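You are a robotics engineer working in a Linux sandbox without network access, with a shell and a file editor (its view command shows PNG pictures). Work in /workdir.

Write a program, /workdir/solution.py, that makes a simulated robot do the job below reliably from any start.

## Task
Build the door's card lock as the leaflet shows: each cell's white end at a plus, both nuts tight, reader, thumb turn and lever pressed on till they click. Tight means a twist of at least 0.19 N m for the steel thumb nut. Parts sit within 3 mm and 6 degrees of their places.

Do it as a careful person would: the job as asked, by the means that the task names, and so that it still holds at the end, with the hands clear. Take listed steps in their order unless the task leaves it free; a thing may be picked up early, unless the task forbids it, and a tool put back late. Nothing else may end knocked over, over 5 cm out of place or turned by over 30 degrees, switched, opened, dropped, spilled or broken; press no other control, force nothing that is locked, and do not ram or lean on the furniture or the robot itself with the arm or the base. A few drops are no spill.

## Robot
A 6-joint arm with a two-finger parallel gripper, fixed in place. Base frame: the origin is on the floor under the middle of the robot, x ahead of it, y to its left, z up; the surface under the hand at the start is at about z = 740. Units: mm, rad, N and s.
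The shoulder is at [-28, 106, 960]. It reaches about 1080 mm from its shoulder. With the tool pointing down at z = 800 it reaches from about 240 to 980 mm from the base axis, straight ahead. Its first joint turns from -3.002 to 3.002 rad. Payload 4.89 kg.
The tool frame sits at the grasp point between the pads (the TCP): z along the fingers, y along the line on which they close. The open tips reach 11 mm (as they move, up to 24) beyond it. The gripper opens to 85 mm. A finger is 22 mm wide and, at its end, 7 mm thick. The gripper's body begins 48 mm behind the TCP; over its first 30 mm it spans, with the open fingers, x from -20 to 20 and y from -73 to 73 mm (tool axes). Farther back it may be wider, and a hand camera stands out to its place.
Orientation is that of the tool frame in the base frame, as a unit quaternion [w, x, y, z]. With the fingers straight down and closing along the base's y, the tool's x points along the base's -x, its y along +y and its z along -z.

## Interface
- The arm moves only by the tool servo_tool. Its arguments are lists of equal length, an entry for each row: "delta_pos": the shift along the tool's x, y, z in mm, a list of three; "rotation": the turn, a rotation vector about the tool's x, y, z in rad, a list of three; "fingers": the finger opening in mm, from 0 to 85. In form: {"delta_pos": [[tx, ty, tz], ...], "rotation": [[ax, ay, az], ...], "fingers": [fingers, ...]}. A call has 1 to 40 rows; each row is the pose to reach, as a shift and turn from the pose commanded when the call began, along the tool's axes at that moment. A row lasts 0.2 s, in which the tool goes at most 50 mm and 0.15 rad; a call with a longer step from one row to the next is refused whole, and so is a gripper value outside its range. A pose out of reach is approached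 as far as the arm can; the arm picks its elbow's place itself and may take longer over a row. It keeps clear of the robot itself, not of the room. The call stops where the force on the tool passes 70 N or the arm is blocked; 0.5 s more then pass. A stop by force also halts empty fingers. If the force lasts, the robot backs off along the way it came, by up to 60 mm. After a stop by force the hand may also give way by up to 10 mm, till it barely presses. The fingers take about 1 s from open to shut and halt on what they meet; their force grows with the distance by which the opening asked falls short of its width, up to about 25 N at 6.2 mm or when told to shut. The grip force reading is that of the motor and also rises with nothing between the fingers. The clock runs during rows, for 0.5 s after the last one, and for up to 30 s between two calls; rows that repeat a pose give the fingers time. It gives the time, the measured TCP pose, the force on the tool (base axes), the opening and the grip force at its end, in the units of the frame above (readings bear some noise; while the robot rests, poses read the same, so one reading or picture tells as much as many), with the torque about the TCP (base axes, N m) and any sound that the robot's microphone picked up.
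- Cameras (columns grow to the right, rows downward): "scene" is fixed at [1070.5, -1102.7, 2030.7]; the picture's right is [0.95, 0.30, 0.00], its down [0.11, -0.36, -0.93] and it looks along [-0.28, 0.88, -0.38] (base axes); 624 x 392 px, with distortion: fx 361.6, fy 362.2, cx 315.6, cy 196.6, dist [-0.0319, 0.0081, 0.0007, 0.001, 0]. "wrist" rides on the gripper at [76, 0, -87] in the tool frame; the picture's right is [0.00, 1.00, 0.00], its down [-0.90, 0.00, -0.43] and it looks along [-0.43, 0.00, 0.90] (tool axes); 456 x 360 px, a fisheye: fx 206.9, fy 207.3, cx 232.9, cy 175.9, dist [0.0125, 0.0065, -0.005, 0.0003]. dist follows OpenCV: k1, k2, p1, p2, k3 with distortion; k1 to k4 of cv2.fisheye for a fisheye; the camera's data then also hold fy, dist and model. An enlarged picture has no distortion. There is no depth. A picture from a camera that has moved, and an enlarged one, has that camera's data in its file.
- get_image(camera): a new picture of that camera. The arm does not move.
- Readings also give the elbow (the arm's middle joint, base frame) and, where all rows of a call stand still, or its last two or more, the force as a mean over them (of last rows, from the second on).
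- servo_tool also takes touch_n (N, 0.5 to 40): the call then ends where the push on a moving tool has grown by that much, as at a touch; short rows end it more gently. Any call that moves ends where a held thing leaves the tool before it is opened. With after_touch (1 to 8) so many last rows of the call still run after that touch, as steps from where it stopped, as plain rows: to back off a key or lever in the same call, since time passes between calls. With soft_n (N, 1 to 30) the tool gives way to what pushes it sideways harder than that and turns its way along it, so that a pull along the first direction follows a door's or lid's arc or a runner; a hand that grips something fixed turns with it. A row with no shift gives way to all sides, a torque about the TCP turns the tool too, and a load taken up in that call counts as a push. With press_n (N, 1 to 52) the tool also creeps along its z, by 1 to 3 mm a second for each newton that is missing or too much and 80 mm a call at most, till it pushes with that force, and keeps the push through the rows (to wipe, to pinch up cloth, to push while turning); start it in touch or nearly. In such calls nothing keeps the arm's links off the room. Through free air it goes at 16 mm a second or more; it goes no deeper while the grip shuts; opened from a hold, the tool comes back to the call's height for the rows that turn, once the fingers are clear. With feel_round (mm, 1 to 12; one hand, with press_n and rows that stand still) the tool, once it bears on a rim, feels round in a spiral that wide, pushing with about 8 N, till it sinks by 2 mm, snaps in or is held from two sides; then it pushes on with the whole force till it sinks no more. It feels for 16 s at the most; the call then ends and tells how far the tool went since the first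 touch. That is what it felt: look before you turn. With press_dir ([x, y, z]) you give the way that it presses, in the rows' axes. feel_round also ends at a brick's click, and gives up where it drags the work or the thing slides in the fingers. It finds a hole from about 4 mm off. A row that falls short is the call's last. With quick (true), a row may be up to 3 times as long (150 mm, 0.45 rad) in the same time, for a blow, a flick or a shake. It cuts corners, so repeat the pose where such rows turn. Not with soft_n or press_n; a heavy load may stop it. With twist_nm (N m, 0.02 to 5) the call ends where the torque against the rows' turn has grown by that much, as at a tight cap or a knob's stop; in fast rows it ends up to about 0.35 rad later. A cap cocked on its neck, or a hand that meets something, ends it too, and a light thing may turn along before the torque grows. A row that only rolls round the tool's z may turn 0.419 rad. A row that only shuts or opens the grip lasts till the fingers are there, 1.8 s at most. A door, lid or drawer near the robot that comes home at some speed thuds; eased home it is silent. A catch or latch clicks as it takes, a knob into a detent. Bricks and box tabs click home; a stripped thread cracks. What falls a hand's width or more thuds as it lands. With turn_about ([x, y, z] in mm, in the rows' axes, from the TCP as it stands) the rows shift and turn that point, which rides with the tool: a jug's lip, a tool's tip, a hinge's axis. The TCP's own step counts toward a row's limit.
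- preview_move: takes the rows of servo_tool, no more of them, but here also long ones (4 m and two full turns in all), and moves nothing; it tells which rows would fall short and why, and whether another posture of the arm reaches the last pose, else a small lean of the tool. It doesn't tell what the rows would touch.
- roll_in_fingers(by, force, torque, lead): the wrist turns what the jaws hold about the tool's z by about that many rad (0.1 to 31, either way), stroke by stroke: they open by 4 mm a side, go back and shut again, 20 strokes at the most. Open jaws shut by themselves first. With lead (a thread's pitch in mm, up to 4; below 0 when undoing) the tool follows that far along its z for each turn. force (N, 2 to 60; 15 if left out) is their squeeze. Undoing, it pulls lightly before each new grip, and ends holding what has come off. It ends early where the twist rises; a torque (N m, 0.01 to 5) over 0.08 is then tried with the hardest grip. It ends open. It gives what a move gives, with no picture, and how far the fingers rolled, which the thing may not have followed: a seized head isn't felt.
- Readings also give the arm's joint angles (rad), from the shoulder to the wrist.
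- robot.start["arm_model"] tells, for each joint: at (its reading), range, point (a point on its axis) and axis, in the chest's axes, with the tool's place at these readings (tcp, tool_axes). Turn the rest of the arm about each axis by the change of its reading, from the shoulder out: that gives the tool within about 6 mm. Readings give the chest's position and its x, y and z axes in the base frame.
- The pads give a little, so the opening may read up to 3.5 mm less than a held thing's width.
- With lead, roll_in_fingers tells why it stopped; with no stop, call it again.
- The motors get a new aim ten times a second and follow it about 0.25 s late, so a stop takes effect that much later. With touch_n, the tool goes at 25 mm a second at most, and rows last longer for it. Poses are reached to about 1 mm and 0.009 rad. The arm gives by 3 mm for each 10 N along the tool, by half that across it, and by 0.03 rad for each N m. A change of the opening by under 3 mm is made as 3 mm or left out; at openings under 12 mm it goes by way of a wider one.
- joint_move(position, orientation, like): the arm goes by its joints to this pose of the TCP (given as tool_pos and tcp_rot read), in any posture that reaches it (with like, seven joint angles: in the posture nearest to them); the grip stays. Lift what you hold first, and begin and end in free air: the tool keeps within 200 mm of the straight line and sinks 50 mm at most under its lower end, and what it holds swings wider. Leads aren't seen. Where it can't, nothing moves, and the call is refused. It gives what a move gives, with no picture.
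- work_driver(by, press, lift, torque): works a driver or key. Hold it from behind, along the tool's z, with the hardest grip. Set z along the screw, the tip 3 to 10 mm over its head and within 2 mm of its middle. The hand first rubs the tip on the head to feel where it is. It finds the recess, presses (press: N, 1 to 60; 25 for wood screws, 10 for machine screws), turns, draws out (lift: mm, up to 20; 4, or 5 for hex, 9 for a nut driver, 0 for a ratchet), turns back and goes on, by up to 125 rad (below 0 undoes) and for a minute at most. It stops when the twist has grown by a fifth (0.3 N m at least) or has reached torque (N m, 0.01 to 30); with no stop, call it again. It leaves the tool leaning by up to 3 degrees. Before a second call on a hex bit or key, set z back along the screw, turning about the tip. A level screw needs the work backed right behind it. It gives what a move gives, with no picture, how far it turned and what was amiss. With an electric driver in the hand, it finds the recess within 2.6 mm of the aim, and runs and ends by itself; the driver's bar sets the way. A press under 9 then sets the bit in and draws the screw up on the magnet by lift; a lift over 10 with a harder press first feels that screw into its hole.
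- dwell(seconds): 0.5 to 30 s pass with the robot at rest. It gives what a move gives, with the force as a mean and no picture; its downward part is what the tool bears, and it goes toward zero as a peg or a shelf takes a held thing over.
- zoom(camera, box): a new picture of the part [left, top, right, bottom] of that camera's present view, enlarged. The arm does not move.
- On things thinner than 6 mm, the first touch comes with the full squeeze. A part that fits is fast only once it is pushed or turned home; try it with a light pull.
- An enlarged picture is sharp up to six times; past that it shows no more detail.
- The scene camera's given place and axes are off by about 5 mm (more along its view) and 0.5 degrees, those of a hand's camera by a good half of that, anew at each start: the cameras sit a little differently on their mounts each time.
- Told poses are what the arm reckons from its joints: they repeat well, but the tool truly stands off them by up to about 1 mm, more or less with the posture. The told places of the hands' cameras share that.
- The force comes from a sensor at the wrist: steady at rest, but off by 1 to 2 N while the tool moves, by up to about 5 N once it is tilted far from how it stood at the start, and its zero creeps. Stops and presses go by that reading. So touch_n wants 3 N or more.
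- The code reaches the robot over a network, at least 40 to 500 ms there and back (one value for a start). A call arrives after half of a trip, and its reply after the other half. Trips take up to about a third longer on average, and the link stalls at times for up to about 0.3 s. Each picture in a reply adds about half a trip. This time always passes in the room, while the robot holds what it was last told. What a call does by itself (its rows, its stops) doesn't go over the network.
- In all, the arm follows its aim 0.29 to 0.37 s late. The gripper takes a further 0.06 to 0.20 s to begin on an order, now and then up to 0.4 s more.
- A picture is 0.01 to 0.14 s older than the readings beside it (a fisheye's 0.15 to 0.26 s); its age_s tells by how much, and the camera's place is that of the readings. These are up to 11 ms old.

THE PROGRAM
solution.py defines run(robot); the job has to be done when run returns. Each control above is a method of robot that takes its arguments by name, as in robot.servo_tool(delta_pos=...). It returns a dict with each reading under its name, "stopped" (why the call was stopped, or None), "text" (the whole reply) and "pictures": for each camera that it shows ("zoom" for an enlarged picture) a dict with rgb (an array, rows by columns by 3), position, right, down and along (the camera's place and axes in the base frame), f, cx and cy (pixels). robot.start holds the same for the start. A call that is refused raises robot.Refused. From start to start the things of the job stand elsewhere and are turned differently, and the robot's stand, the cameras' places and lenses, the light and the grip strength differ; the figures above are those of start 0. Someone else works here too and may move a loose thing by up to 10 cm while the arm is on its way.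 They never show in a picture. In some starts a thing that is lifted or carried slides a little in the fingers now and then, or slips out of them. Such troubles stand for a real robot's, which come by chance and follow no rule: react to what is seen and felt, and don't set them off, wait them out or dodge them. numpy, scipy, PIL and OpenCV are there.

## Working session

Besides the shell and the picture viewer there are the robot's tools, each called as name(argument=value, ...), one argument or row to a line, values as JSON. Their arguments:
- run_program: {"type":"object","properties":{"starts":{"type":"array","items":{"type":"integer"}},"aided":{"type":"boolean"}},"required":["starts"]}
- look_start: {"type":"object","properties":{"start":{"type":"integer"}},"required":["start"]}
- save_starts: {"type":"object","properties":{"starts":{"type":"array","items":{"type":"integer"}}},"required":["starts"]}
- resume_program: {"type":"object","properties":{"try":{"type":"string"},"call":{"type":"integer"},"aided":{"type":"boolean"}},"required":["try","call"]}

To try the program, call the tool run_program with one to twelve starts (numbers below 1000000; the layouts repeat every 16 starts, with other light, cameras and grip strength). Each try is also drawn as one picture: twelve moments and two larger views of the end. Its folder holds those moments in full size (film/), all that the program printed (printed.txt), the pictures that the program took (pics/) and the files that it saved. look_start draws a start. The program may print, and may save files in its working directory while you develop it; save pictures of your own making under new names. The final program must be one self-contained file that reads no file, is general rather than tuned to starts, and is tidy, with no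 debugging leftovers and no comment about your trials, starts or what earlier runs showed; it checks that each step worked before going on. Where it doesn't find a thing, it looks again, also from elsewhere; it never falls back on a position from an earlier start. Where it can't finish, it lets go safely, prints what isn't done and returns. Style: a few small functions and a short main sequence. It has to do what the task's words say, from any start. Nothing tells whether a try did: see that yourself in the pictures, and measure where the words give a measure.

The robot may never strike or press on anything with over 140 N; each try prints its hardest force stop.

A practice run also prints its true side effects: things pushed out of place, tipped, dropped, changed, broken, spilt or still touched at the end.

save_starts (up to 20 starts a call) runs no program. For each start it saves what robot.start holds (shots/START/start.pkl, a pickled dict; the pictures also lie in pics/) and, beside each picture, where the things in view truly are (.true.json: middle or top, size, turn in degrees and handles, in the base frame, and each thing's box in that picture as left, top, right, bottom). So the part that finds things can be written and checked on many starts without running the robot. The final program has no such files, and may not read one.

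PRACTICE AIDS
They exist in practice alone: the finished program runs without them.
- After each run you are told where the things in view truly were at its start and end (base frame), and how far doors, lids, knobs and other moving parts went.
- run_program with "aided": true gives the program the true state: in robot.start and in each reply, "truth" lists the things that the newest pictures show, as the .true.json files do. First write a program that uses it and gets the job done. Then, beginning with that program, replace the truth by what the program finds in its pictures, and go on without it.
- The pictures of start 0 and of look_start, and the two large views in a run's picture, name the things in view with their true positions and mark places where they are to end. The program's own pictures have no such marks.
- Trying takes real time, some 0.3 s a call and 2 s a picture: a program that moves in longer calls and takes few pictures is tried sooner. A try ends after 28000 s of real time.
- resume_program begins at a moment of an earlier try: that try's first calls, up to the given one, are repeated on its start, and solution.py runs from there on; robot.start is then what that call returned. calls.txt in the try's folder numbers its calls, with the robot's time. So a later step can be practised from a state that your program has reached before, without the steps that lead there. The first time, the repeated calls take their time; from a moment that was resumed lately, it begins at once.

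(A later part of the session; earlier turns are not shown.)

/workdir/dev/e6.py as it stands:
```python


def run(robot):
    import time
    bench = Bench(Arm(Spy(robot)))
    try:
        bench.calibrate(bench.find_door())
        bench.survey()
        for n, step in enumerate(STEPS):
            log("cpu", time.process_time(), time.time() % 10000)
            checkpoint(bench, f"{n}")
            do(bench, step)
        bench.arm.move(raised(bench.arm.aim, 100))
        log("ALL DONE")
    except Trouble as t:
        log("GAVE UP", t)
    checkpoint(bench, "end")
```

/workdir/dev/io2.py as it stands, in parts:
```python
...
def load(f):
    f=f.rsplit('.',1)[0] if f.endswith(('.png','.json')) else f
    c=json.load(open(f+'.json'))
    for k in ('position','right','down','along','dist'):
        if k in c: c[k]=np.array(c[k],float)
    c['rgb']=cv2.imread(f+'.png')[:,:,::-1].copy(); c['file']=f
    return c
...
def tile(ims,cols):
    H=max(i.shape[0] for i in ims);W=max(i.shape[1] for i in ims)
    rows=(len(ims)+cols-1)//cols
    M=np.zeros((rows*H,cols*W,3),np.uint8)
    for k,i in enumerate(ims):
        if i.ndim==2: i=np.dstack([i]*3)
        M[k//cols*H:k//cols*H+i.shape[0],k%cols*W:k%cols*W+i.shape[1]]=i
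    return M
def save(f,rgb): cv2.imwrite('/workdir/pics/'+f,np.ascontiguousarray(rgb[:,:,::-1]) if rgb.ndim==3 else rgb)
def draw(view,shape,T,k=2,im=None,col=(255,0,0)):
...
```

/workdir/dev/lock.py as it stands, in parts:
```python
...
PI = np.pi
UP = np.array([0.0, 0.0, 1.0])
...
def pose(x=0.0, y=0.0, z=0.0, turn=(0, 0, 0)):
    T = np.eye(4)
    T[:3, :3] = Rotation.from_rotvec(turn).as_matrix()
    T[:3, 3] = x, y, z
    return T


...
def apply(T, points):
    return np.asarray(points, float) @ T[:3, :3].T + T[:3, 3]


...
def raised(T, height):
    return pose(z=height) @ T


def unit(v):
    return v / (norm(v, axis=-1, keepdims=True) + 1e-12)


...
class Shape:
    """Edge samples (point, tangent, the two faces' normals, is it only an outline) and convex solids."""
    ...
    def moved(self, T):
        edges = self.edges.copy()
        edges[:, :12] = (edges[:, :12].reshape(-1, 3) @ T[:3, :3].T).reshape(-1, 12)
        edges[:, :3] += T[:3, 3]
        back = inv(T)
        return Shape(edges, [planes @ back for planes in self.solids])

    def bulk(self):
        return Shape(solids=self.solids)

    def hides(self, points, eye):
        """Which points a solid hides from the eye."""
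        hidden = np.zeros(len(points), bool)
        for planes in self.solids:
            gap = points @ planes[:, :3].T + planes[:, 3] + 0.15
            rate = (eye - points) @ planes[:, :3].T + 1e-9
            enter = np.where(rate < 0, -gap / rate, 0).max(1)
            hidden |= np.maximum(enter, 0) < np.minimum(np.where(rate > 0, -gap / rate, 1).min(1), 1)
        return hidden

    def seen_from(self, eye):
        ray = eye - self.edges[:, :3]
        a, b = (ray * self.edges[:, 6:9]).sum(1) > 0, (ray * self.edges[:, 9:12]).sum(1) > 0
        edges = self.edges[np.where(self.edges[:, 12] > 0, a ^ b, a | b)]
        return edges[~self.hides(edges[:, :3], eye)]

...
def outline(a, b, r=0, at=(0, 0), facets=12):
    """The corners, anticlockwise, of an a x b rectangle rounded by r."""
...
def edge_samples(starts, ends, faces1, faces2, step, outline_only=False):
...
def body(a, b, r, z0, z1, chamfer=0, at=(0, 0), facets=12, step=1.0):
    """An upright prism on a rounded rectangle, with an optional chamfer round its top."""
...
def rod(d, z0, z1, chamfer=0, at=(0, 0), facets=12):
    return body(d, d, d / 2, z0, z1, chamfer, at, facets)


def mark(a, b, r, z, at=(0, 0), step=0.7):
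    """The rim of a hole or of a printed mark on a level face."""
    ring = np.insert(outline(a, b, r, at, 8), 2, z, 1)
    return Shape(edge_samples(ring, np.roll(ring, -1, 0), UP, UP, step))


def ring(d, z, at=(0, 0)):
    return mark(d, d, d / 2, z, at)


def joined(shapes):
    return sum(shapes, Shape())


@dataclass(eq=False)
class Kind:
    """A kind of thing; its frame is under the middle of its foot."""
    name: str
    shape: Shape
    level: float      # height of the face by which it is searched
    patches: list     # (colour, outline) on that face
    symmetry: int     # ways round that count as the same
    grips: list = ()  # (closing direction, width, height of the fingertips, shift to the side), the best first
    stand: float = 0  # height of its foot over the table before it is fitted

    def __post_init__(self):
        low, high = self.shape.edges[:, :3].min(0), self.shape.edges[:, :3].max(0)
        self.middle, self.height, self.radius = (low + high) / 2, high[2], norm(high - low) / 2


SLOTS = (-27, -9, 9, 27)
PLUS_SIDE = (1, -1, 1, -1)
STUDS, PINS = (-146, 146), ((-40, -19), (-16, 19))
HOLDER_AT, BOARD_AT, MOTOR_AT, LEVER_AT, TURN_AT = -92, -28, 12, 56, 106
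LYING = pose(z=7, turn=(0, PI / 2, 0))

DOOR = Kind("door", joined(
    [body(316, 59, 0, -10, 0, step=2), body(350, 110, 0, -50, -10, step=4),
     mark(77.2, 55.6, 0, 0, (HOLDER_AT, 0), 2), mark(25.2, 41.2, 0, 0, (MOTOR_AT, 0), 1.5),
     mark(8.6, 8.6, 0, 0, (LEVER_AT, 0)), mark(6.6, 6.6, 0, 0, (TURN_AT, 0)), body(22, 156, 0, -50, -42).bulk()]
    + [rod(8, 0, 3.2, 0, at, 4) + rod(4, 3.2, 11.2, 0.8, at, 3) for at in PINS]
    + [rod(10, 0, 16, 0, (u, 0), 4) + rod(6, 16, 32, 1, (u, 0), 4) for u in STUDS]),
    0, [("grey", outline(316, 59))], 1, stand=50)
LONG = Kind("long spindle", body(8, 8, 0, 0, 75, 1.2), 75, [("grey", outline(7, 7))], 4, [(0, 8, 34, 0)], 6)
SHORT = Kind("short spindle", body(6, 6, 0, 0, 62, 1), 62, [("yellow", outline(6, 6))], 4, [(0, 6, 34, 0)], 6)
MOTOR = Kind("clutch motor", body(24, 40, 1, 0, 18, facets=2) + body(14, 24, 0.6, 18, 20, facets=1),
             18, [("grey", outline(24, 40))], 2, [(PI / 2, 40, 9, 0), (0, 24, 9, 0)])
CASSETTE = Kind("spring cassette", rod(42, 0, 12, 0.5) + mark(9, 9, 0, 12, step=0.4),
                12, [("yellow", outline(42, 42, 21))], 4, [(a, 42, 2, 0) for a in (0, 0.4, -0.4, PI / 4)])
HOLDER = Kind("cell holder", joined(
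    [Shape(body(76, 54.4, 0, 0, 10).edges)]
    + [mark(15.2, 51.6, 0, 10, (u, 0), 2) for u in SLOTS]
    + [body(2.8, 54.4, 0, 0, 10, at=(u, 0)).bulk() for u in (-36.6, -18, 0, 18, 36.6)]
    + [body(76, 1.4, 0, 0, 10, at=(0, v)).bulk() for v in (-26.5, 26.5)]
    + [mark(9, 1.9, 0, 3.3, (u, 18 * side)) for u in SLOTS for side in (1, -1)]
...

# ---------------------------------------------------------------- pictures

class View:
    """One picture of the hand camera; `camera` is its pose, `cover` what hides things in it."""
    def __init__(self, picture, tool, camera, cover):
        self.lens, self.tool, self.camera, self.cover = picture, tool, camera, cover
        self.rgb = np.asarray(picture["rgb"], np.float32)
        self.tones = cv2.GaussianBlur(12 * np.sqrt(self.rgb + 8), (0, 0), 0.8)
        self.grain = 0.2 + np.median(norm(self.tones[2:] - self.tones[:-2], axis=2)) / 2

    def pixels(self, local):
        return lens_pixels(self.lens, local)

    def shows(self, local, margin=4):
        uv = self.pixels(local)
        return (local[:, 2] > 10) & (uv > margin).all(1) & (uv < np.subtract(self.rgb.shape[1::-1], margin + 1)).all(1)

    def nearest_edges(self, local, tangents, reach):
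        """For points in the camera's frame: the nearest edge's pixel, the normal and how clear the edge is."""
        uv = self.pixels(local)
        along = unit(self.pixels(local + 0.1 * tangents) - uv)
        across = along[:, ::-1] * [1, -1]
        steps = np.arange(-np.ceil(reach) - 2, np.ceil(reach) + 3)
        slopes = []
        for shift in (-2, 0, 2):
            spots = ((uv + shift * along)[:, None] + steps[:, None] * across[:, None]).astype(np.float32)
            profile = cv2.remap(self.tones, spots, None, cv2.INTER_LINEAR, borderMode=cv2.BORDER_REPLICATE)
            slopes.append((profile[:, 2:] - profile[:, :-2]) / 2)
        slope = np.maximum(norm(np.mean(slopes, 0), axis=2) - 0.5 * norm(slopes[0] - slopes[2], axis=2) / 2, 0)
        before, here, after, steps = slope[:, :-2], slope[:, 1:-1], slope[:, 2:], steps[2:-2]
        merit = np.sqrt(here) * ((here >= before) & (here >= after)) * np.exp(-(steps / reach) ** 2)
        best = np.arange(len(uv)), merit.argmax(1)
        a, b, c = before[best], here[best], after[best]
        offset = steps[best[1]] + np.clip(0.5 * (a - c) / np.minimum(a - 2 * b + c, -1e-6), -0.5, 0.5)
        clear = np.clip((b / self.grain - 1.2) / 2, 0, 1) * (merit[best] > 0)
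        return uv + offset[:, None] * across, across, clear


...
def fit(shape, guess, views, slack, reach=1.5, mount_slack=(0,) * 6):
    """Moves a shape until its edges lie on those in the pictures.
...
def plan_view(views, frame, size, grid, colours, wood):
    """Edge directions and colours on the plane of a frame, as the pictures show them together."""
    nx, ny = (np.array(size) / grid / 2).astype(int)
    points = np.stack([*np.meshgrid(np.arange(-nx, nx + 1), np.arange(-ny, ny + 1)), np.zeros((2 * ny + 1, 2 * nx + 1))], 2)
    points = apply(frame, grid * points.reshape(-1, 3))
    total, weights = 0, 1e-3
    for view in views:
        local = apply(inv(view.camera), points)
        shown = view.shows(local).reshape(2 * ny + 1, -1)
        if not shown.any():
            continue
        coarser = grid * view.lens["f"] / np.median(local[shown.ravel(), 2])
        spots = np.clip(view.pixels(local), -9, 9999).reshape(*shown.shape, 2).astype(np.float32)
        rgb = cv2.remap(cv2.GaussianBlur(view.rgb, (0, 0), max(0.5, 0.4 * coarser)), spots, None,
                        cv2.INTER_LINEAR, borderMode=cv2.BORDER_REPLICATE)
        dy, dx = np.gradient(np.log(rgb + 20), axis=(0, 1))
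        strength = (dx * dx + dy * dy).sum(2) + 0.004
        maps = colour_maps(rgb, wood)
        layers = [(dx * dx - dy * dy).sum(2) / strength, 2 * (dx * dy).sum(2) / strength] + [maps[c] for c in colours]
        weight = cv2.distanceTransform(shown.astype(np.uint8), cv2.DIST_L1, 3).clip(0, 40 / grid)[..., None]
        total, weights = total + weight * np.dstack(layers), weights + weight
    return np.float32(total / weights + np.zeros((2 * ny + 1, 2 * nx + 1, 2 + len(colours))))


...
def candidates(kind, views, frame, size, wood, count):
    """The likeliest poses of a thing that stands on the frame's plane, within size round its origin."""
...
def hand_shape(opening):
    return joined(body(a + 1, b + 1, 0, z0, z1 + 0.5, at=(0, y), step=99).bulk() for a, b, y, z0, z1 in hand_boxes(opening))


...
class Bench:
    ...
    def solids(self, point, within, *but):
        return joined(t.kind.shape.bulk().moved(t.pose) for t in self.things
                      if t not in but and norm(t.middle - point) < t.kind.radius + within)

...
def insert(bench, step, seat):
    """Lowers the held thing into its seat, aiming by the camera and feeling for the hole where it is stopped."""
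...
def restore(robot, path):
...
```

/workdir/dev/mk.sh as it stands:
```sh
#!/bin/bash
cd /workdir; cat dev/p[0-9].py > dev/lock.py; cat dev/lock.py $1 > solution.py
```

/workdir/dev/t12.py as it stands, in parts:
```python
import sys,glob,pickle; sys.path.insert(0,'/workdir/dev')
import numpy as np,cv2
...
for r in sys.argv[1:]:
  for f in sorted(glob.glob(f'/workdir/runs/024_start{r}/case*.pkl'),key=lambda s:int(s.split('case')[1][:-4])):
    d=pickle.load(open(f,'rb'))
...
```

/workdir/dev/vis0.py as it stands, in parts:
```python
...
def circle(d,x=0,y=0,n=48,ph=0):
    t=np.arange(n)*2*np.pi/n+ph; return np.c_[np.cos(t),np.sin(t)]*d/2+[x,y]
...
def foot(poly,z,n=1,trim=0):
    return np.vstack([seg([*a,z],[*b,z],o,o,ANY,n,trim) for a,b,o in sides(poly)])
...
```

View /workdir/pics/cases.png

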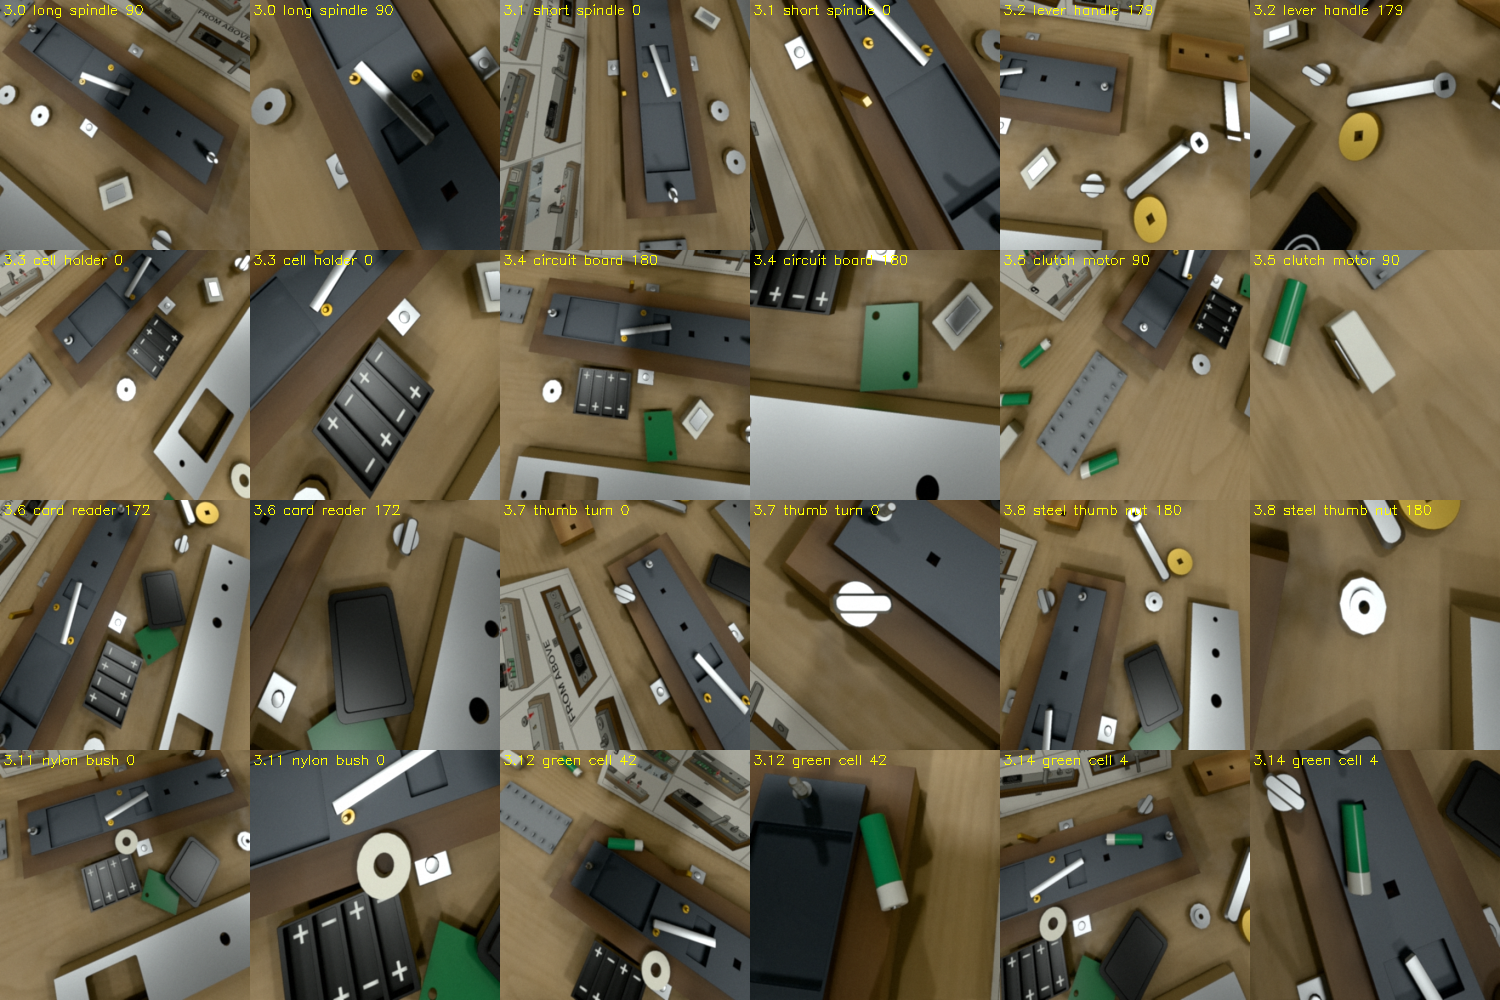

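```bash
cd /workdir && cp -r dev dev_bak1 && python - <<'E'
import re
def sub(path, old, new, count=1):
    s=open(path).read()
    assert old in s, (path, old[:60])
    open(path,'w').write(s.replace(old,new,count))
p='dev/p1.py'
sub(p,'''    def hides(self, points, eye):
        """Which points a solid hides from the eye."""
        hidden = np.zeros(len(points), bool)
        for planes in self.solids:
            gap = points @ planes[:, :3].T + planes[:, 3] + 0.15
            rate = (eye - points) @ planes[:, :3].T + 1e-9
            enter = np.where(rate < 0, -gap / rate, 0).max(1)
            hidden |= np.maximum(enter, 0) < np.minimum(np.where(rate > 0, -gap / rate, 1).min(1), 1)
        return hidden
''','''    def spans(self, points, ways, margin):
        """For each solid, grown by a margin: where rays from the points enter and leave it."""
        for planes in self.solids:
            rate = ways @ planes[:, :3].T + 1e-9
            reach = (margin - points @ planes[:, :3].T - planes[:, 3]) / rate
            yield np.where(rate < 0, reach, 0).max(1), np.where(rate > 0, reach, 1e4).min(1)

    def hides(self, points, eye):
        """Which points a solid hides from the eye."""
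        hidden = np.zeros(len(points), bool)
        for enter, leave in self.spans(points, eye - points, -0.15):
            hidden |= enter < np.minimum(leave, 1)
        return hidden

    def escape(self, points, way, margin):
        """How far the points have to go along a way till they are past all solids."""
        return max([leave[enter < leave].max(initial=0) for enter, leave in self.spans(points, way, margin)], default=0)
''')
sub(p,'''def mark(a, b, r, z, at=(0, 0), step=0.7):
    """The rim of a hole or of a printed mark on a level face."""
    ring = np.insert(outline(a, b, r, at, 8), 2, z, 1)
    return Shape(edge_samples(ring, np.roll(ring, -1, 0), UP, UP, step))


def ring(d, z, at=(0, 0)):
    return mark(d, d, d / 2, z, at)
''','''def mark(a, b, r, z, at=(0, 0), step=0.7, facing=UP):
    """The rim of a hole or of a printed mark on a level face."""
    corners = np.insert(outline(a, b, r, at, 8), 2, z, 1)
    return Shape(edge_samples(corners, np.roll(corners, -1, 0), facing, facing, step))


def ring(d, z, at=(0, 0), facing=UP):
    return mark(d, d, d / 2, z, at, facing=facing)
''')
s=open(p).read()
a=s.index('@dataclass(eq=False)\nclass Kind'); b=s.index('# ---------------------------------------------------------------- pictures')
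s=s[:a]+'''@dataclass(eq=False)
class Kind:
    """A kind of thing; its frame is under the middle of its foot."""
    name: str
    shape: Shape
    level: float              # height of the face by which it is searched
    patches: list             # (colour, outline) on that face
    symmetry: int             # ways round that count as the same
    grips: list = ()          # to fit it: (closing direction, width, height of the fingertips, shift to the side)
    pinches: list = ()        # to take it however it lies: (closing direction, width, point between the pads)
    lies: list = ()           # the turns that bring it to rest on another side
    reversible: bool = False  # upside down counts as the same
    stand: float = 0          # height of its foot over the table before it is fitted

    def __post_init__(self):
        self.points = self.shape.edges[::3, :3]
        low, high = self.shape.edges[:, :3].min(0), self.shape.edges[:, :3].max(0)
        self.middle, self.height, self.radius = (low + high) / 2, high[2], norm(high - low) / 2


SLOTS = (-27, -9, 9, 27)
PLUS_SIDE = (1, -1, 1, -1)
STUDS, PINS = (-146, 146), ((-40, -19), (-16, 19))
HOLDER_AT, BOARD_AT, MOTOR_AT, LEVER_AT, TURN_AT = -92, -28, 12, 56, 106
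X, Y = 0, PI / 2
OVER, ON_X, ON_Y = (PI, 0, 0), (0, PI / 2, 0), (PI / 2, 0, 0)

DOOR = Kind("door", joined(
    [body(316, 59, 0, -10, 0, step=2), body(350, 110, 0, -50, -10, step=3),
     mark(77.2, 55.6, 0, 0, (HOLDER_AT, 0), 2), mark(25.2, 41.2, 0, 0, (MOTOR_AT, 0), 1.5),
     mark(8.6, 8.6, 0, 0, (LEVER_AT, 0)), mark(6.6, 6.6, 0, 0, (TURN_AT, 0)), body(22, 156, 0, -50, -42).bulk()]
    + [rod(8, 0, 3.2, 0, at, 4) + rod(4, 3.2, 11.2, 0.8, at, 3) for at in PINS]
    + [rod(10, 0, 16, 0, (u, 0), 4) + rod(6, 16, 32, 1, (u, 0), 4) for u in STUDS]),
    0, [("grey", outline(316, 59))], 1, stand=50)
LONG = Kind("long spindle", body(8, 8, 0, 0, 75, 1.2), 75, [("grey", outline(7, 7))], 4,
            [(X, 8, 34, 0)], [(X, 8, (0, 0, z)) for z in (48, 58)], [ON_X], True, 6)
SHORT = Kind("short spindle", body(6, 6, 0, 0, 62, 1), 62, [("yellow", outline(6, 6))], 4,
             [(X, 6, 34, 0)], [(X, 6, (0, 0, z)) for z in (44, 52)], [ON_X], True, 6)
MOTOR = Kind("clutch motor", body(24, 40, 1, 0, 18, facets=2) + body(14, 24, 0.6, 18, 20, facets=1),
             18, [("grey", outline(24, 40))], 2, [(Y, 40, 9, 0), (X, 24, 9, 0)],
             [(Y, 40, (0, 0, 10))] + [(X, 24, (0, y, 10)) for y in (0, 10, -10)], [OVER, ON_X, ON_Y])
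CASSETTE = Kind("spring cassette", rod(42, 0, 12, 0.5) + mark(9, 9, 0, 12, step=0.4) + mark(9, 9, 0, 0, step=0.4, facing=-UP),
                12, [("yellow", outline(42, 42, 21))], 4, [(a, 42, 2, 0) for a in (0, 0.4, -0.4, PI / 4)],
                [(k * PI / 8, 42, (0, 0, 6)) for k in range(4)], [ON_X], True)
HOLDER = Kind("cell holder", joined(
    [Shape(body(76, 54.4, 0, 0, 10).edges), body(76, 54.4, 0, 0, 2.5).bulk()]
    + [mark(15.2, 51.6, 0, 10, (u, 0), 2) for u in SLOTS]
    + [body(2.8, 54.4, 0, 0, 10, at=(u, 0)).bulk() for u in (-36.6, -18, 0, 18, 36.6)]
    + [body(76, 1.4, 0, 0, 10, at=(0, v)).bulk() for v in (-26.5, 26.5)]
    + [mark(9, 1.9, 0, 3.3, (u, 18 * side)) for u in SLOTS for side in (1, -1)]
    + [mark(1.9, 9, 0, 3.3, (u, 18 * side)) for u, side in zip(SLOTS, PLUS_SIDE)]),
    10, [("grey", outline(76, 54.4))], 2, [(Y, 54.4, 4, 0)],
    [(Y, 54.4, (x, 0, 5.5)) for x in (0, 22, -22)] + [(X, 76, (0, y, 5.5)) for y in (0, 14, -14)], [OVER, ON_X, ON_Y])
BOARD = Kind("circuit board", joined(
    [body(40, 52, 0, 0, 1.6), body(16, 19.8, 0, 1.6, 11.6)]
    + [ring(5.2, 1.6, (12 * s, 19 * s)) + ring(5.2, 0, (12 * s, 19 * s), -UP)
       + body(10, 7, 0, 1.6, 3.1, at=(11 * s, -18.5 * s)) for s in (1, -1)]),
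    1.6, [("green", outline(40, 52))], 2, [(X, 16, 3.8, 0)],
    [(X, 16, (0, 0, 7)), (Y, 19.8, (0, 0, 7)), (Y, 52, (0, 0, 1))] + [(X, 40, (0, y, 1)) for y in (0, 12, -12)], [OVER])
CELL = Kind("cell", (rod(14.1, -25.1, 12.35) + rod(14.1, 12.35, 23.3) + rod(5, 23.3, 25.1, facets=3)).moved(pose(z=7, turn=ON_X)),
            7, [("green", outline(37.6, 14, at=(-6.2, 0))), ("grey", outline(11, 14, at=(18, 0)))], 1,
            [(X, 50.2, 5, s) for s in (0, 3, -3, 6.5, -6.5)],
            [(X, 50.2, (0, 0, 7))] + [(Y, 14, (x, 0, 6)) for x in (0, 12, -12)])
COVER = Kind("lock cover", joined(
    [body(324.2, 66, 0, 0, 29, step=2), mark(67.7, 45.7, 3, 29, (HOLDER_AT, 0), 1.5),
     ring(13.5, 29, (LEVER_AT, 0)), ring(10.6, 29, (TURN_AT, 0))] + [ring(6.8, 29, (u, 0)) for u in STUDS]),
    29, [("grey", outline(324, 66))], 1, [(Y, 66, 6, 0)], [(Y, 66, (0, 0, z)) for z in (12, 20)])
NUT = Kind("thumb nut", rod(27, 4, 14, facets=3) + rod(16, 0, 4, facets=6) + ring(6.5, 14) + ring(6.5, 0, facing=-UP),
           14, [("grey", outline(27, 27, 13.5))], 12, [(PI / 12, 26.5, 4, 0)], [(PI / 12, 26.5, (0, 0, 9))], [OVER, ON_X])
BUSH = Kind("nylon bush", rod(32, 0, 8) + ring(12.4, 8) + ring(12.4, 0, facing=-UP), 8, [("grey", outline(32, 32, 16))], 12,
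            [(X, 32, 1.8, 0)], [(X, 32, (0, 0, 4.6))], [ON_X], True)
READER = Kind("card reader", joined(
    [body(78, 56, 6, 3, 14, 2, facets=4), body(67, 45, 3, 0, 3, facets=2)]
    + [ring(d + w, 14.3) for d in (10, 22, 34) for w in (-1.5, 1.5)]),
    14, [("grey", outline(78, 56, 6))], 2, [(Y, 56, 4.5, 0)],
    [(Y, 56, (x, 0, 7.5)) for x in (0, 20, -20)] + [(X, 78, (0, 0, 7.5))], [OVER, ON_X, ON_Y])
TURN = Kind("thumb turn", rod(24, 0, 14.3) + body(10, 32, 3, 14.3, 27.8, 1.5, facets=3) + mark(6.6, 6.6, 0, 0, facing=-UP),
            21, [("grey", outline(24, 28, 12))], 2, [(X, 10, 16, 0)],
            [(X, 10, (0, 0, 21)), (Y, 32, (0, 0, 21)), (X, 24, (0, 0, 7))], [OVER, ON_X, ON_Y])
LEVER = Kind("lever", joined(
    [rod(24, 0, 43, 1), body(18, 117, 5.8, 28.3, 41.7, 3, at=(0, -55.5), facets=3), mark(8.6, 8.6, 0, 0, facing=-UP)]),
    42, [("grey", outline(17, 125, 6, (0, -51)))], 1, [(X, 24, 16, 0)],
    [(X, 24, (0, 0, 20)), (X, 24, (0, 0, 30)), (Y, 24, (0, 0, 8)), (X, 18, (0, -35, 35))],
    [OVER, ON_X, (0, -PI / 2, 0)], stand=30)
REST = Kind("cell rest", joined([body(136, 60, 0, 0, 3, step=2)] + [
    body(3, 8, 0, 3, 9, at=at).bulk() for at in product(range(-63, 64, 18), (-20, 20))]),
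    3, [("grey", outline(136, 60))], 2)
RACK = Kind("spindle block", body(124, 60, 0, 0, 30, step=2) + body(16, 84, 0, 0, 55, at=(44, -70), step=2), 30, [], 1)
ON_RACK = {LONG: -45, SHORT: -2, LEVER: 44}
LEAFLET = Kind("leaflet", (body(420, 324, 0, -4, 0, at=(0, 162), step=6) + body(420, 324, 0, -150, 0, at=(0, 162)).bulk())
               .moved(pose(z=3, turn=(0.95, 0, 0))), 3, [("grey", outline(420, 30, at=(0, 15)))], 1)


@lru_cache
def lies_of(kind):
    """The ways in which a thing may lie, each as a kind of its own with the thing's pose in it."""
    lies = [(kind, np.eye(4))]
    for turn in kind.lies:
        T = pose(turn=turn) @ pose(*-kind.middle)
        T = raised(T, -apply(T, kind.points)[:, 2].min())
        shape = kind.shape.moved(T)
        hull = cv2.convexHull(np.float32(shape.edges[:, :2]))[:, 0]
        level = np.median(shape.seen_from(1e5 * UP)[:, 2])
        lies.append((Kind(kind.name, shape, level, [(kind.patches[0][0], hull)], 1), T))
    return lies


def plainest(kind, T):
    """Of the poses that mean the same for a thing, the most upright."""
    if kind is CELL:
        return T @ pose(*kind.middle, (-np.arctan2(T[2, 1], T[2, 2]), 0, 0)) @ pose(*-kind.middle)
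    return T @ pose(z=kind.height, turn=OVER) if kind.reversible and T[2, 2] < 0 else T


'''+s[b:]
open(p,'w').write(s)
sub(p,'''        self.grain = 0.2''','''        self.fresh = np.ones(self.rgb.shape[:2], np.float32)
        self.grain = 0.2''')
sub(p,'''    def nearest_edges(self''','''    def ignore(self, shape):
        """Blanks out the edges of what is known, so that they are not taken for something else."""
        local = apply(inv(self.camera), shape.seen_from(self.camera[:3, 3])[:, :3])
        local = local[self.shows(local, -10)]
        for (x, y), depth in zip(self.pixels(local), local[:, 2]):
            cv2.circle(self.fresh, (round(x), round(y)), round(1.8 * self.lens["f"] / depth), 0, -1)

    def nearest_edges(self''')
sub(p,'''        clear = np.clip((b / self.grain - 1.2) / 2, 0, 1) * (merit[best] > 0)
        return uv + offset[:, None] * across, across, clear''','''        found = uv + offset[:, None] * across
        fresh = cv2.remap(self.fresh, np.float32(found[None]), None, cv2.INTER_NEAREST)[0]
        return found, across, np.clip((b / self.grain - 1.2) / 2, 0, 1) * (merit[best] > 0) * fresh''')
p='dev/p2.py'
sub(p,'''        strength = (dx * dx + dy * dy).sum(2) + 0.004
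''','''        strength = ((dx * dx + dy * dy).sum(2) + 0.004) / (cv2.remap(view.fresh, spots, None, cv2.INTER_LINEAR) + 1e-3)
''')
E
cat > dev/t13.py <<'E'
import sys,time,glob,pickle; sys.path.insert(0,'/workdir/dev')
from lock import *
import lock
from io2 import tile,save,draw
np.set_printoptions(precision=2,suppress=True,linewidth=200)
class R: start={}; Refused=Exception
exec(open('/workdir/dev/x1.py').read())
for r in sys.argv[1:]:
  ims=[]
  b,_=restore(R,f'/workdir/runs/024_start{r}/cp_0.pkl')
  for f in sorted(glob.glob(f'/workdir/runs/024_start{r}/case*.pkl'),key=lambda s:int(s.split('case')[1][:-4])):
    d=pickle.load(open(f,'rb')); th=b.things[d['index']]; tr=d['truth']; c=np.array(tr['centre'])
    views=[View(l,t,cam,hand_shape(w).moved(t)) for l,t,cam,w in d['views']]
    t0=time.time()
    s1=sightings(b,th,views[:1],d['drop'],(300,300),(0,48),4)
    t1=time.time()
    eye=views[0].camera[:3,3]
    def off(T): return norm(np.cross(apply(T,th.kind.middle)-c,unit(eye-c)))
    s2=sightings(b,th,views[1:],c+[5,-4,0],(50,50),range(0,80,10),4,True)
    T=s2[0][2]
    print(r,f.split('case')[1][:-4],tr['name'],tr['tilt'],'dist %.0f'%norm((c-d['drop'])[:2]),'| A',[(round(m),round(s,2),round(off(T))) for m,s,T in s1[:3]],'| B',[(round(m),round(s,2),round(np.degrees(np.arccos(T[2,2].clip(-1,1))))) for m,s,T in s2[:3]],apply(T,th.kind.middle)-c,'%.1f %.1f'%(t1-t0,time.time()-t1),flush=True)
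    th.pose=T
    im=cv2.resize(draw(views[1],th.kind.shape,T,1)[::-1,::-1],(360,360),interpolation=cv2.INTER_AREA)
    cv2.putText(im,f"{r}.{f.split('case')[1][:-4]} {tr['name']} {tr['tilt']}",(3,14),0,0.45,(255,255,0),1); ims.append(im)
  save(f'found{r}.png',tile(ims,4))
E
cat > dev/x1.py <<'E'
def sightings(self, thing, views, point, size, heights, count, tilts=False):
    kind = thing.kind
    known = joined(t.kind.shape.moved(t.pose) for t in self.things if t is not thing)
    for view in views:
        view.ignore(known)
    found = []
    for lie, pose_in_lie in lies_of(kind):
        hits = [hit for height in heights for hit in candidates(lie, views, self.level(point, height), size, self.wood, 1 if tilts else count)]
        hits = sorted(hits, key=lambda h: -h[0])
        for score, guess in hits[:2 if tilts else count]:
            for tilt in [(0, 0, 0)] + [(.35, 0, 0), (-.35, 0, 0), (0, .35, 0), (0, -.35, 0)] * tilts:
                start = guess @ pose(*lie.middle, tilt)
                shape = lie.shape.moved(pose(*-lie.middle))
                around = self.solids(start[:3, 3], kind.radius + 60, thing)
                T, support, _ = fit(shape + around.moved(inv(start)), start, views, (5, 5, 6 if tilts else 3, 0.2, 0.2, 0.15), np.clip(kind.radius / 4, 5, 12))
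                edges = len(shape.seen_from((inv(T) @ views[0].camera)[:3, 3]))
                found.append(((support - 0.33) * edges, support, plainest(kind, T @ pose(*-lie.middle) @ pose_in_lie)))
    return sorted(found, key=lambda f: -f[0])
E
bash dev/mk.sh dev/e6.py; (python dev/t13.py 3 > /tmp/a3.txt 2>&1 & python dev/t13.py 7 6 > /tmp/a7.txt 2>&1; wait); cat /tmp/a3.txt /tmp/a7.txt
```

```text
3 0 long spindle 90 dist 32 | A [(61, np.float32(0.54), 63), (50, np.float32(0.51), 121), (30, np.float32(0.44), 115)] | B [(-37, np.float32(0.2), 23), (-39, np.float32(0.2), 24), (-44, np.float32(0.18), 26)] [  6.5  -29.32  38.16] 4.4 8.2
3 1 short spindle 0 dist 1 | A [(67, np.float32(0.63), 82), (66, np.float32(0.64), 76), (64, np.float32(0.6), 98)] | B [(144, np.float32(0.96), 89), (76, np.float32(0.65), 0), (42, np.float32(0.51), 0)] [ -1.36  13.27 -48.96] 3.4 8.5
3 2 lever handle 179 dist 103 | A [(185, np.float32(0.65), 209), (156, np.float32(0.6), 198), (137, np.float32(0.57), 4)] | B [(206, np.float32(0.63), 4), (190, np.float32(0.57), 6), (117, np.float32(0.51), 91)] [  0.67  -2.5  -23.77] 8.7 32.8
3 3 cell holder 0 dist 49 | A [(397, np.float32(0.76), 1), (226, np.float32(0.97), 0), (200, np.float32(0.81), 4)] | B [(542, np.float32(0.83), 1), (540, np.float32(0.83), 1), (538, np.float32(0.83), 1)] [-0.19 -0.69 -0.75] 6.0 24.8
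3 4 circuit board 180 dist 124 | A [(129, np.float32(0.75), 1), (125, np.float32(0.69), 3), (112, np.float32(0.65), 4)] | B [(219, np.float32(0.96), 179), (219, np.float32(0.96), 179), (219, np.float32(0.96), 179)] [ 0.3  -0.26 -0.6 ] 3.4 11.4
3 5 clutch motor 90 dist 200 | A [(33, np.float32(0.42), 150), (27, np.float32(0.45), 205), (22, np.float32(0.39), 13)] | B [(118, np.float32(0.7), 90), (118, np.float32(0.7), 90), (118, np.float32(0.7), 90)] [ 0.09 -0.36 -0.41] 7.8 16.1
3 6 card reader 172 dist 60 | A [(281, np.float32(0.77), 3), (263, np.float32(0.7), 5), (81, np.float32(0.4), 193)] | B [(253, np.float32(0.71), 172), (196, np.float32(0.75), 171), (190, np.float32(0.74), 173)] [-0.41  0.27  1.21] 6.5 32.4
3 7 thumb turn 0 dist 1 | A [(158, np.float32(0.81), 3), (128, np.float32(0.73), 2), (95, np.float32(0.7), 2)] | B [(117, np.float32(0.69), 0), (115, np.float32(0.69), 0), (114, np.float32(0.68), 0)] [0.84 0.32 0.25] 9.2 17.2
3 8 steel thumb nut 180 dist 48 | A [(106, np.float32(0.76), 1), (82, np.float32(0.88), 1), (51, np.float32(0.53), 2)] | B [(69, np.float32(0.61), 179), (69, np.float32(0.61), 179), (68, np.float32(0.6), 179)] [ 0.12 -0.42 -0.46] 6.0 11.8
3 11 nylon bush 0 dist 4 | A [(94, np.float32(0.81), 1), (67, np.float32(0.69), 2), (30, np.float32(0.47), 201)] | B [(107, np.float32(0.82), 1), (67, np.float32(0.64), 2), (66, np.float32(0.64), 2)] [ 0.59 -0.41  0.17] 8.5 8.0
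3 12 green cell 42 dist 6 | A [(101, np.float32(0.83), 1), (62, np.float32(0.6), 4), (-7, np.float32(0.3), 167)] | B [(77, np.float32(0.66), 0), (73, np.float32(0.64), 1), (73, np.float32(0.64), 1)] [ 1.23 -0.29  0.1 ] 2.9 5.8
3 14 green cell 4 dist 1 | A [(125, np.float32(0.88), 0), (71, np.float32(0.64), 13), (-67, 0.0, 19)] | B [(81, np.float32(0.69), 1), (80, np.float32(0.69), 1), (78, np.float32(0.67), 2)] [-0.13 -0.02 -1.24] 2.4 5.7
7 0 long spindle 0 dist 0 | A [(86, np.float32(0.63), 71), (68, np.float32(0.58), 147), (26, np.float32(0.43), 64)] | B [(102, np.float32(0.68), 0), (36, np.float32(0.46), 89), (33, np.float32(0.45), 88)] [ 0.04 -0.25 -0.28] 4.4 8.3
7 1 short spindle 0 dist 1 | A [(99, np.float32(0.92), 1), (87, np.float32(0.7), 1), (74, np.float32(0.68), 124)] | B [(100, np.float32(0.75), 0), (35, np.float32(0.48), 1), (16, np.float32(0.4), 4)] [ 0.9  -0.38 -0.36] 3.6 8.2
7 3 cell holder 180 dist 96 | A [(278, np.float32(0.99), 0), (150, np.float32(0.69), 1), (95, np.float32(0.44), 131)] | B [(157, np.float32(0.77), 180), (153, np.float32(0.76), 180), (151, np.float32(0.76), 180)] [ 0.1  -0.21  0.58] 6.0 24.1
7 4 circuit board 173 dist 38 | A [(184, np.float32(0.86), 1), (65, np.float32(0.55), 2), (27, np.float32(0.42), 9)] | B [(162, np.float32(0.88), 173), (162, np.float32(0.88), 173), (157, np.float32(0.87), 173)] [ 0.56 -0.24 -0.14] 3.3 13.5
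7 5 clutch motor 0 dist 4 | A [(163, np.float32(0.86), 0), (145, np.float32(0.75), 2), (136, np.float32(0.93), 2)] | B [(117, np.float32(0.7), 0), (108, np.float32(0.68), 4), (107, np.float32(0.67), 4)] [ 0.49 -0.26 -0.31] 7.8 18.4
7 6 card reader 20 dist 18 | A [(321, np.float32(0.6), 2), (286, np.float32(0.57), 2), (54, np.float32(0.42), 3)] | B [(622, np.float32(0.85), 21), (614, np.float32(0.84), 21), (613, np.float32(0.84), 21)] [ 0.66 -0.56 -0.04] 6.9 31.9
7 8 steel thumb nut 0 dist 1 | A [(110, np.float32(1.0), 1), (80, np.float32(0.66), 1), (71, np.float32(0.94), 1)] | B [(80, np.float32(0.8), 1), (80, np.float32(0.8), 1), (79, np.float32(0.79), 1)] [ 0.65 -0.17  0.25] 5.6 10.6
7 9 steel thumb nut 0 dist 60 | A [(30, np.float32(0.45), 105), (28, np.float32(0.44), 130), (14, np.float32(0.41), 104)] | B [(-23, np.float32(0.2), 166), (-26, np.float32(0.23), 175), (-41, np.float32(0.17), 171)] [ 2.11 -2.91 -5.79] 5.4 10.2
7 10 spring cassette 180 dist 31 | A [(296, np.float32(1.0), 1), (155, np.float32(1.0), 127), (155, np.float32(1.0), 139)] | B [(224, np.float32(0.82), 1), (223, np.float32(0.82), 1), (221, np.float32(0.81), 0)] [ 0.19 -0.23 -0.15] 7.5 9.2
7 11 nylon bush 0 dist 0 | A [(130, np.float32(0.92), 78), (116, np.float32(0.85), 75), (108, np.float32(0.9), 0)] | B [(109, np.float32(0.83), 1), (105, np.float32(0.82), 0), (104, np.float32(0.81), 2)] [ 0.32 -0.24  0.45] 7.5 7.3
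7 12 green cell 9 dist 1 | A [(113, np.float32(0.88), 0), (84, np.float32(0.7), 13), (-8, np.float32(0.3), 87)] | B [(111, np.float32(0.82), 0), (110, np.float32(0.82), 0), (109, np.float32(0.81), 0)] [-0.1  -0.22 -0.45] 2.8 6.4
7 13 green cell 59 dist 59 | A [(138, np.float32(0.92), 0), (86, np.float32(0.71), 13), (69, np.float32(0.64), 60)] | B [(102, np.float32(0.76), 1), (102, np.float32(0.77), 1), (102, np.float32(0.76), 1)] [ 0.59 -0.49 -0.38] 2.5 5.3
7 14 green cell 47 dist 65 | A [(148, np.float32(0.96), 35), (128, np.float32(0.89), 0), (58, np.float32(0.58), 32)] | B [(72, np.float32(0.65), 0), (68, np.float32(0.63), 0), (61, np.float32(0.6), 0)] [-0.05 -0.74  0.07] 2.7 5.5
6 0 long spindle 0 dist 0 | A [(95, np.float32(0.69), 64), (53, np.float32(0.52), 140), (29, np.float32(0.44), 157)] | B [(122, np.float32(0.74), 0), (17, np.float32(0.39), 1), (8, np.float32(0.36), 86)] [0.02 0.43 0.57] 3.7 6.9
6 1 short spindle 90 dist 110 | A [(129, np.float32(0.91), 2), (46, np.float32(0.53), 123), (45, np.float32(0.52), 16)] | B [(90, np.float32(0.73), 89), (84, np.float32(0.71), 88), (73, np.float32(0.66), 86)] [ 1.69  0.98 -0.14] 3.4 6.5
6 3 cell holder 148 dist 61 | A [(192, np.float32(0.79), 161), (93, np.float32(0.55), 153), (20, np.float32(0.4), 180)] | B [(109, np.float32(0.59), 160), (108, np.float32(0.59), 160), (108, np.float32(0.59), 160)] [ 1.38  1.83 -4.64] 5.9 22.3
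6 4 circuit board 180 dist 140 | A [(204, np.float32(1.0), 0), (117, np.float32(0.71), 4), (95, np.float32(0.64), 4)] | B [(214, np.float32(0.95), 179), (213, np.float32(0.95), 179), (213, np.float32(0.95), 179)] [-0.24  0.29 -0.75] 2.5 8.0
6 5 clutch motor 0 dist 6 | A [(167, np.float32(0.87), 0), (112, np.float32(0.87), 13), (79, np.float32(0.95), 0)] | B [(150, np.float32(0.86), 2), (148, np.float32(0.85), 0), (147, np.float32(0.85), 2)] [ 0.25  0.22 -0.23] 6.1 13.5
6 8 steel thumb nut 180 dist 20 | A [(92, np.float32(0.92), 1), (68, np.float32(0.63), 1), (43, np.float32(0.53), 4)] | B [(108, np.float32(0.76), 180), (108, np.float32(0.76), 180), (108, np.float32(0.76), 180)] [0.45 0.34 0.27] 5.4 10.7
6 9 steel thumb nut 180 dist 25 | A [(105, np.float32(0.77), 1), (77, np.float32(0.99), 1), (62, np.float32(0.71), 83)] | B [(124, np.float32(0.83), 180), (115, np.float32(0.79), 180), (114, np.float32(0.79), 180)] [ 0.44  0.27 -0.39] 5.2 9.3
6 11 nylon bush 180 dist 40 | A [(123, np.float32(1.0), 1), (87, np.float32(0.72), 177), (87, np.float32(0.73), 2)] | B [(132, np.float32(0.94), 0), (132, np.float32(0.93), 0), (132, np.float32(0.94), 0)] [ 0.62  0.71 -0.36] 7.1 6.4
6 12 green cell 64 dist 3 | A [(157, np.float32(1.0), 3), (129, np.float32(0.9), 1), (69, np.float32(0.67), 13)] | B [(89, np.float32(0.78), 1), (88, np.float32(0.76), 0), (88, np.float32(0.76), 0)] [ 0.61  0.26 -0.34] 2.1 4.5
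6 14 green cell 180 dist 79 | A [(129, np.float32(0.91), 1), (75, np.float32(0.66), 182), (74, np.float32(0.67), 3)] | B [(105, np.float32(0.8), 0), (102, np.float32(0.78), 0), (101, np.float32(0.78), 0)] [ 0.39  0.07 -0.96] 2.1 4.5
```

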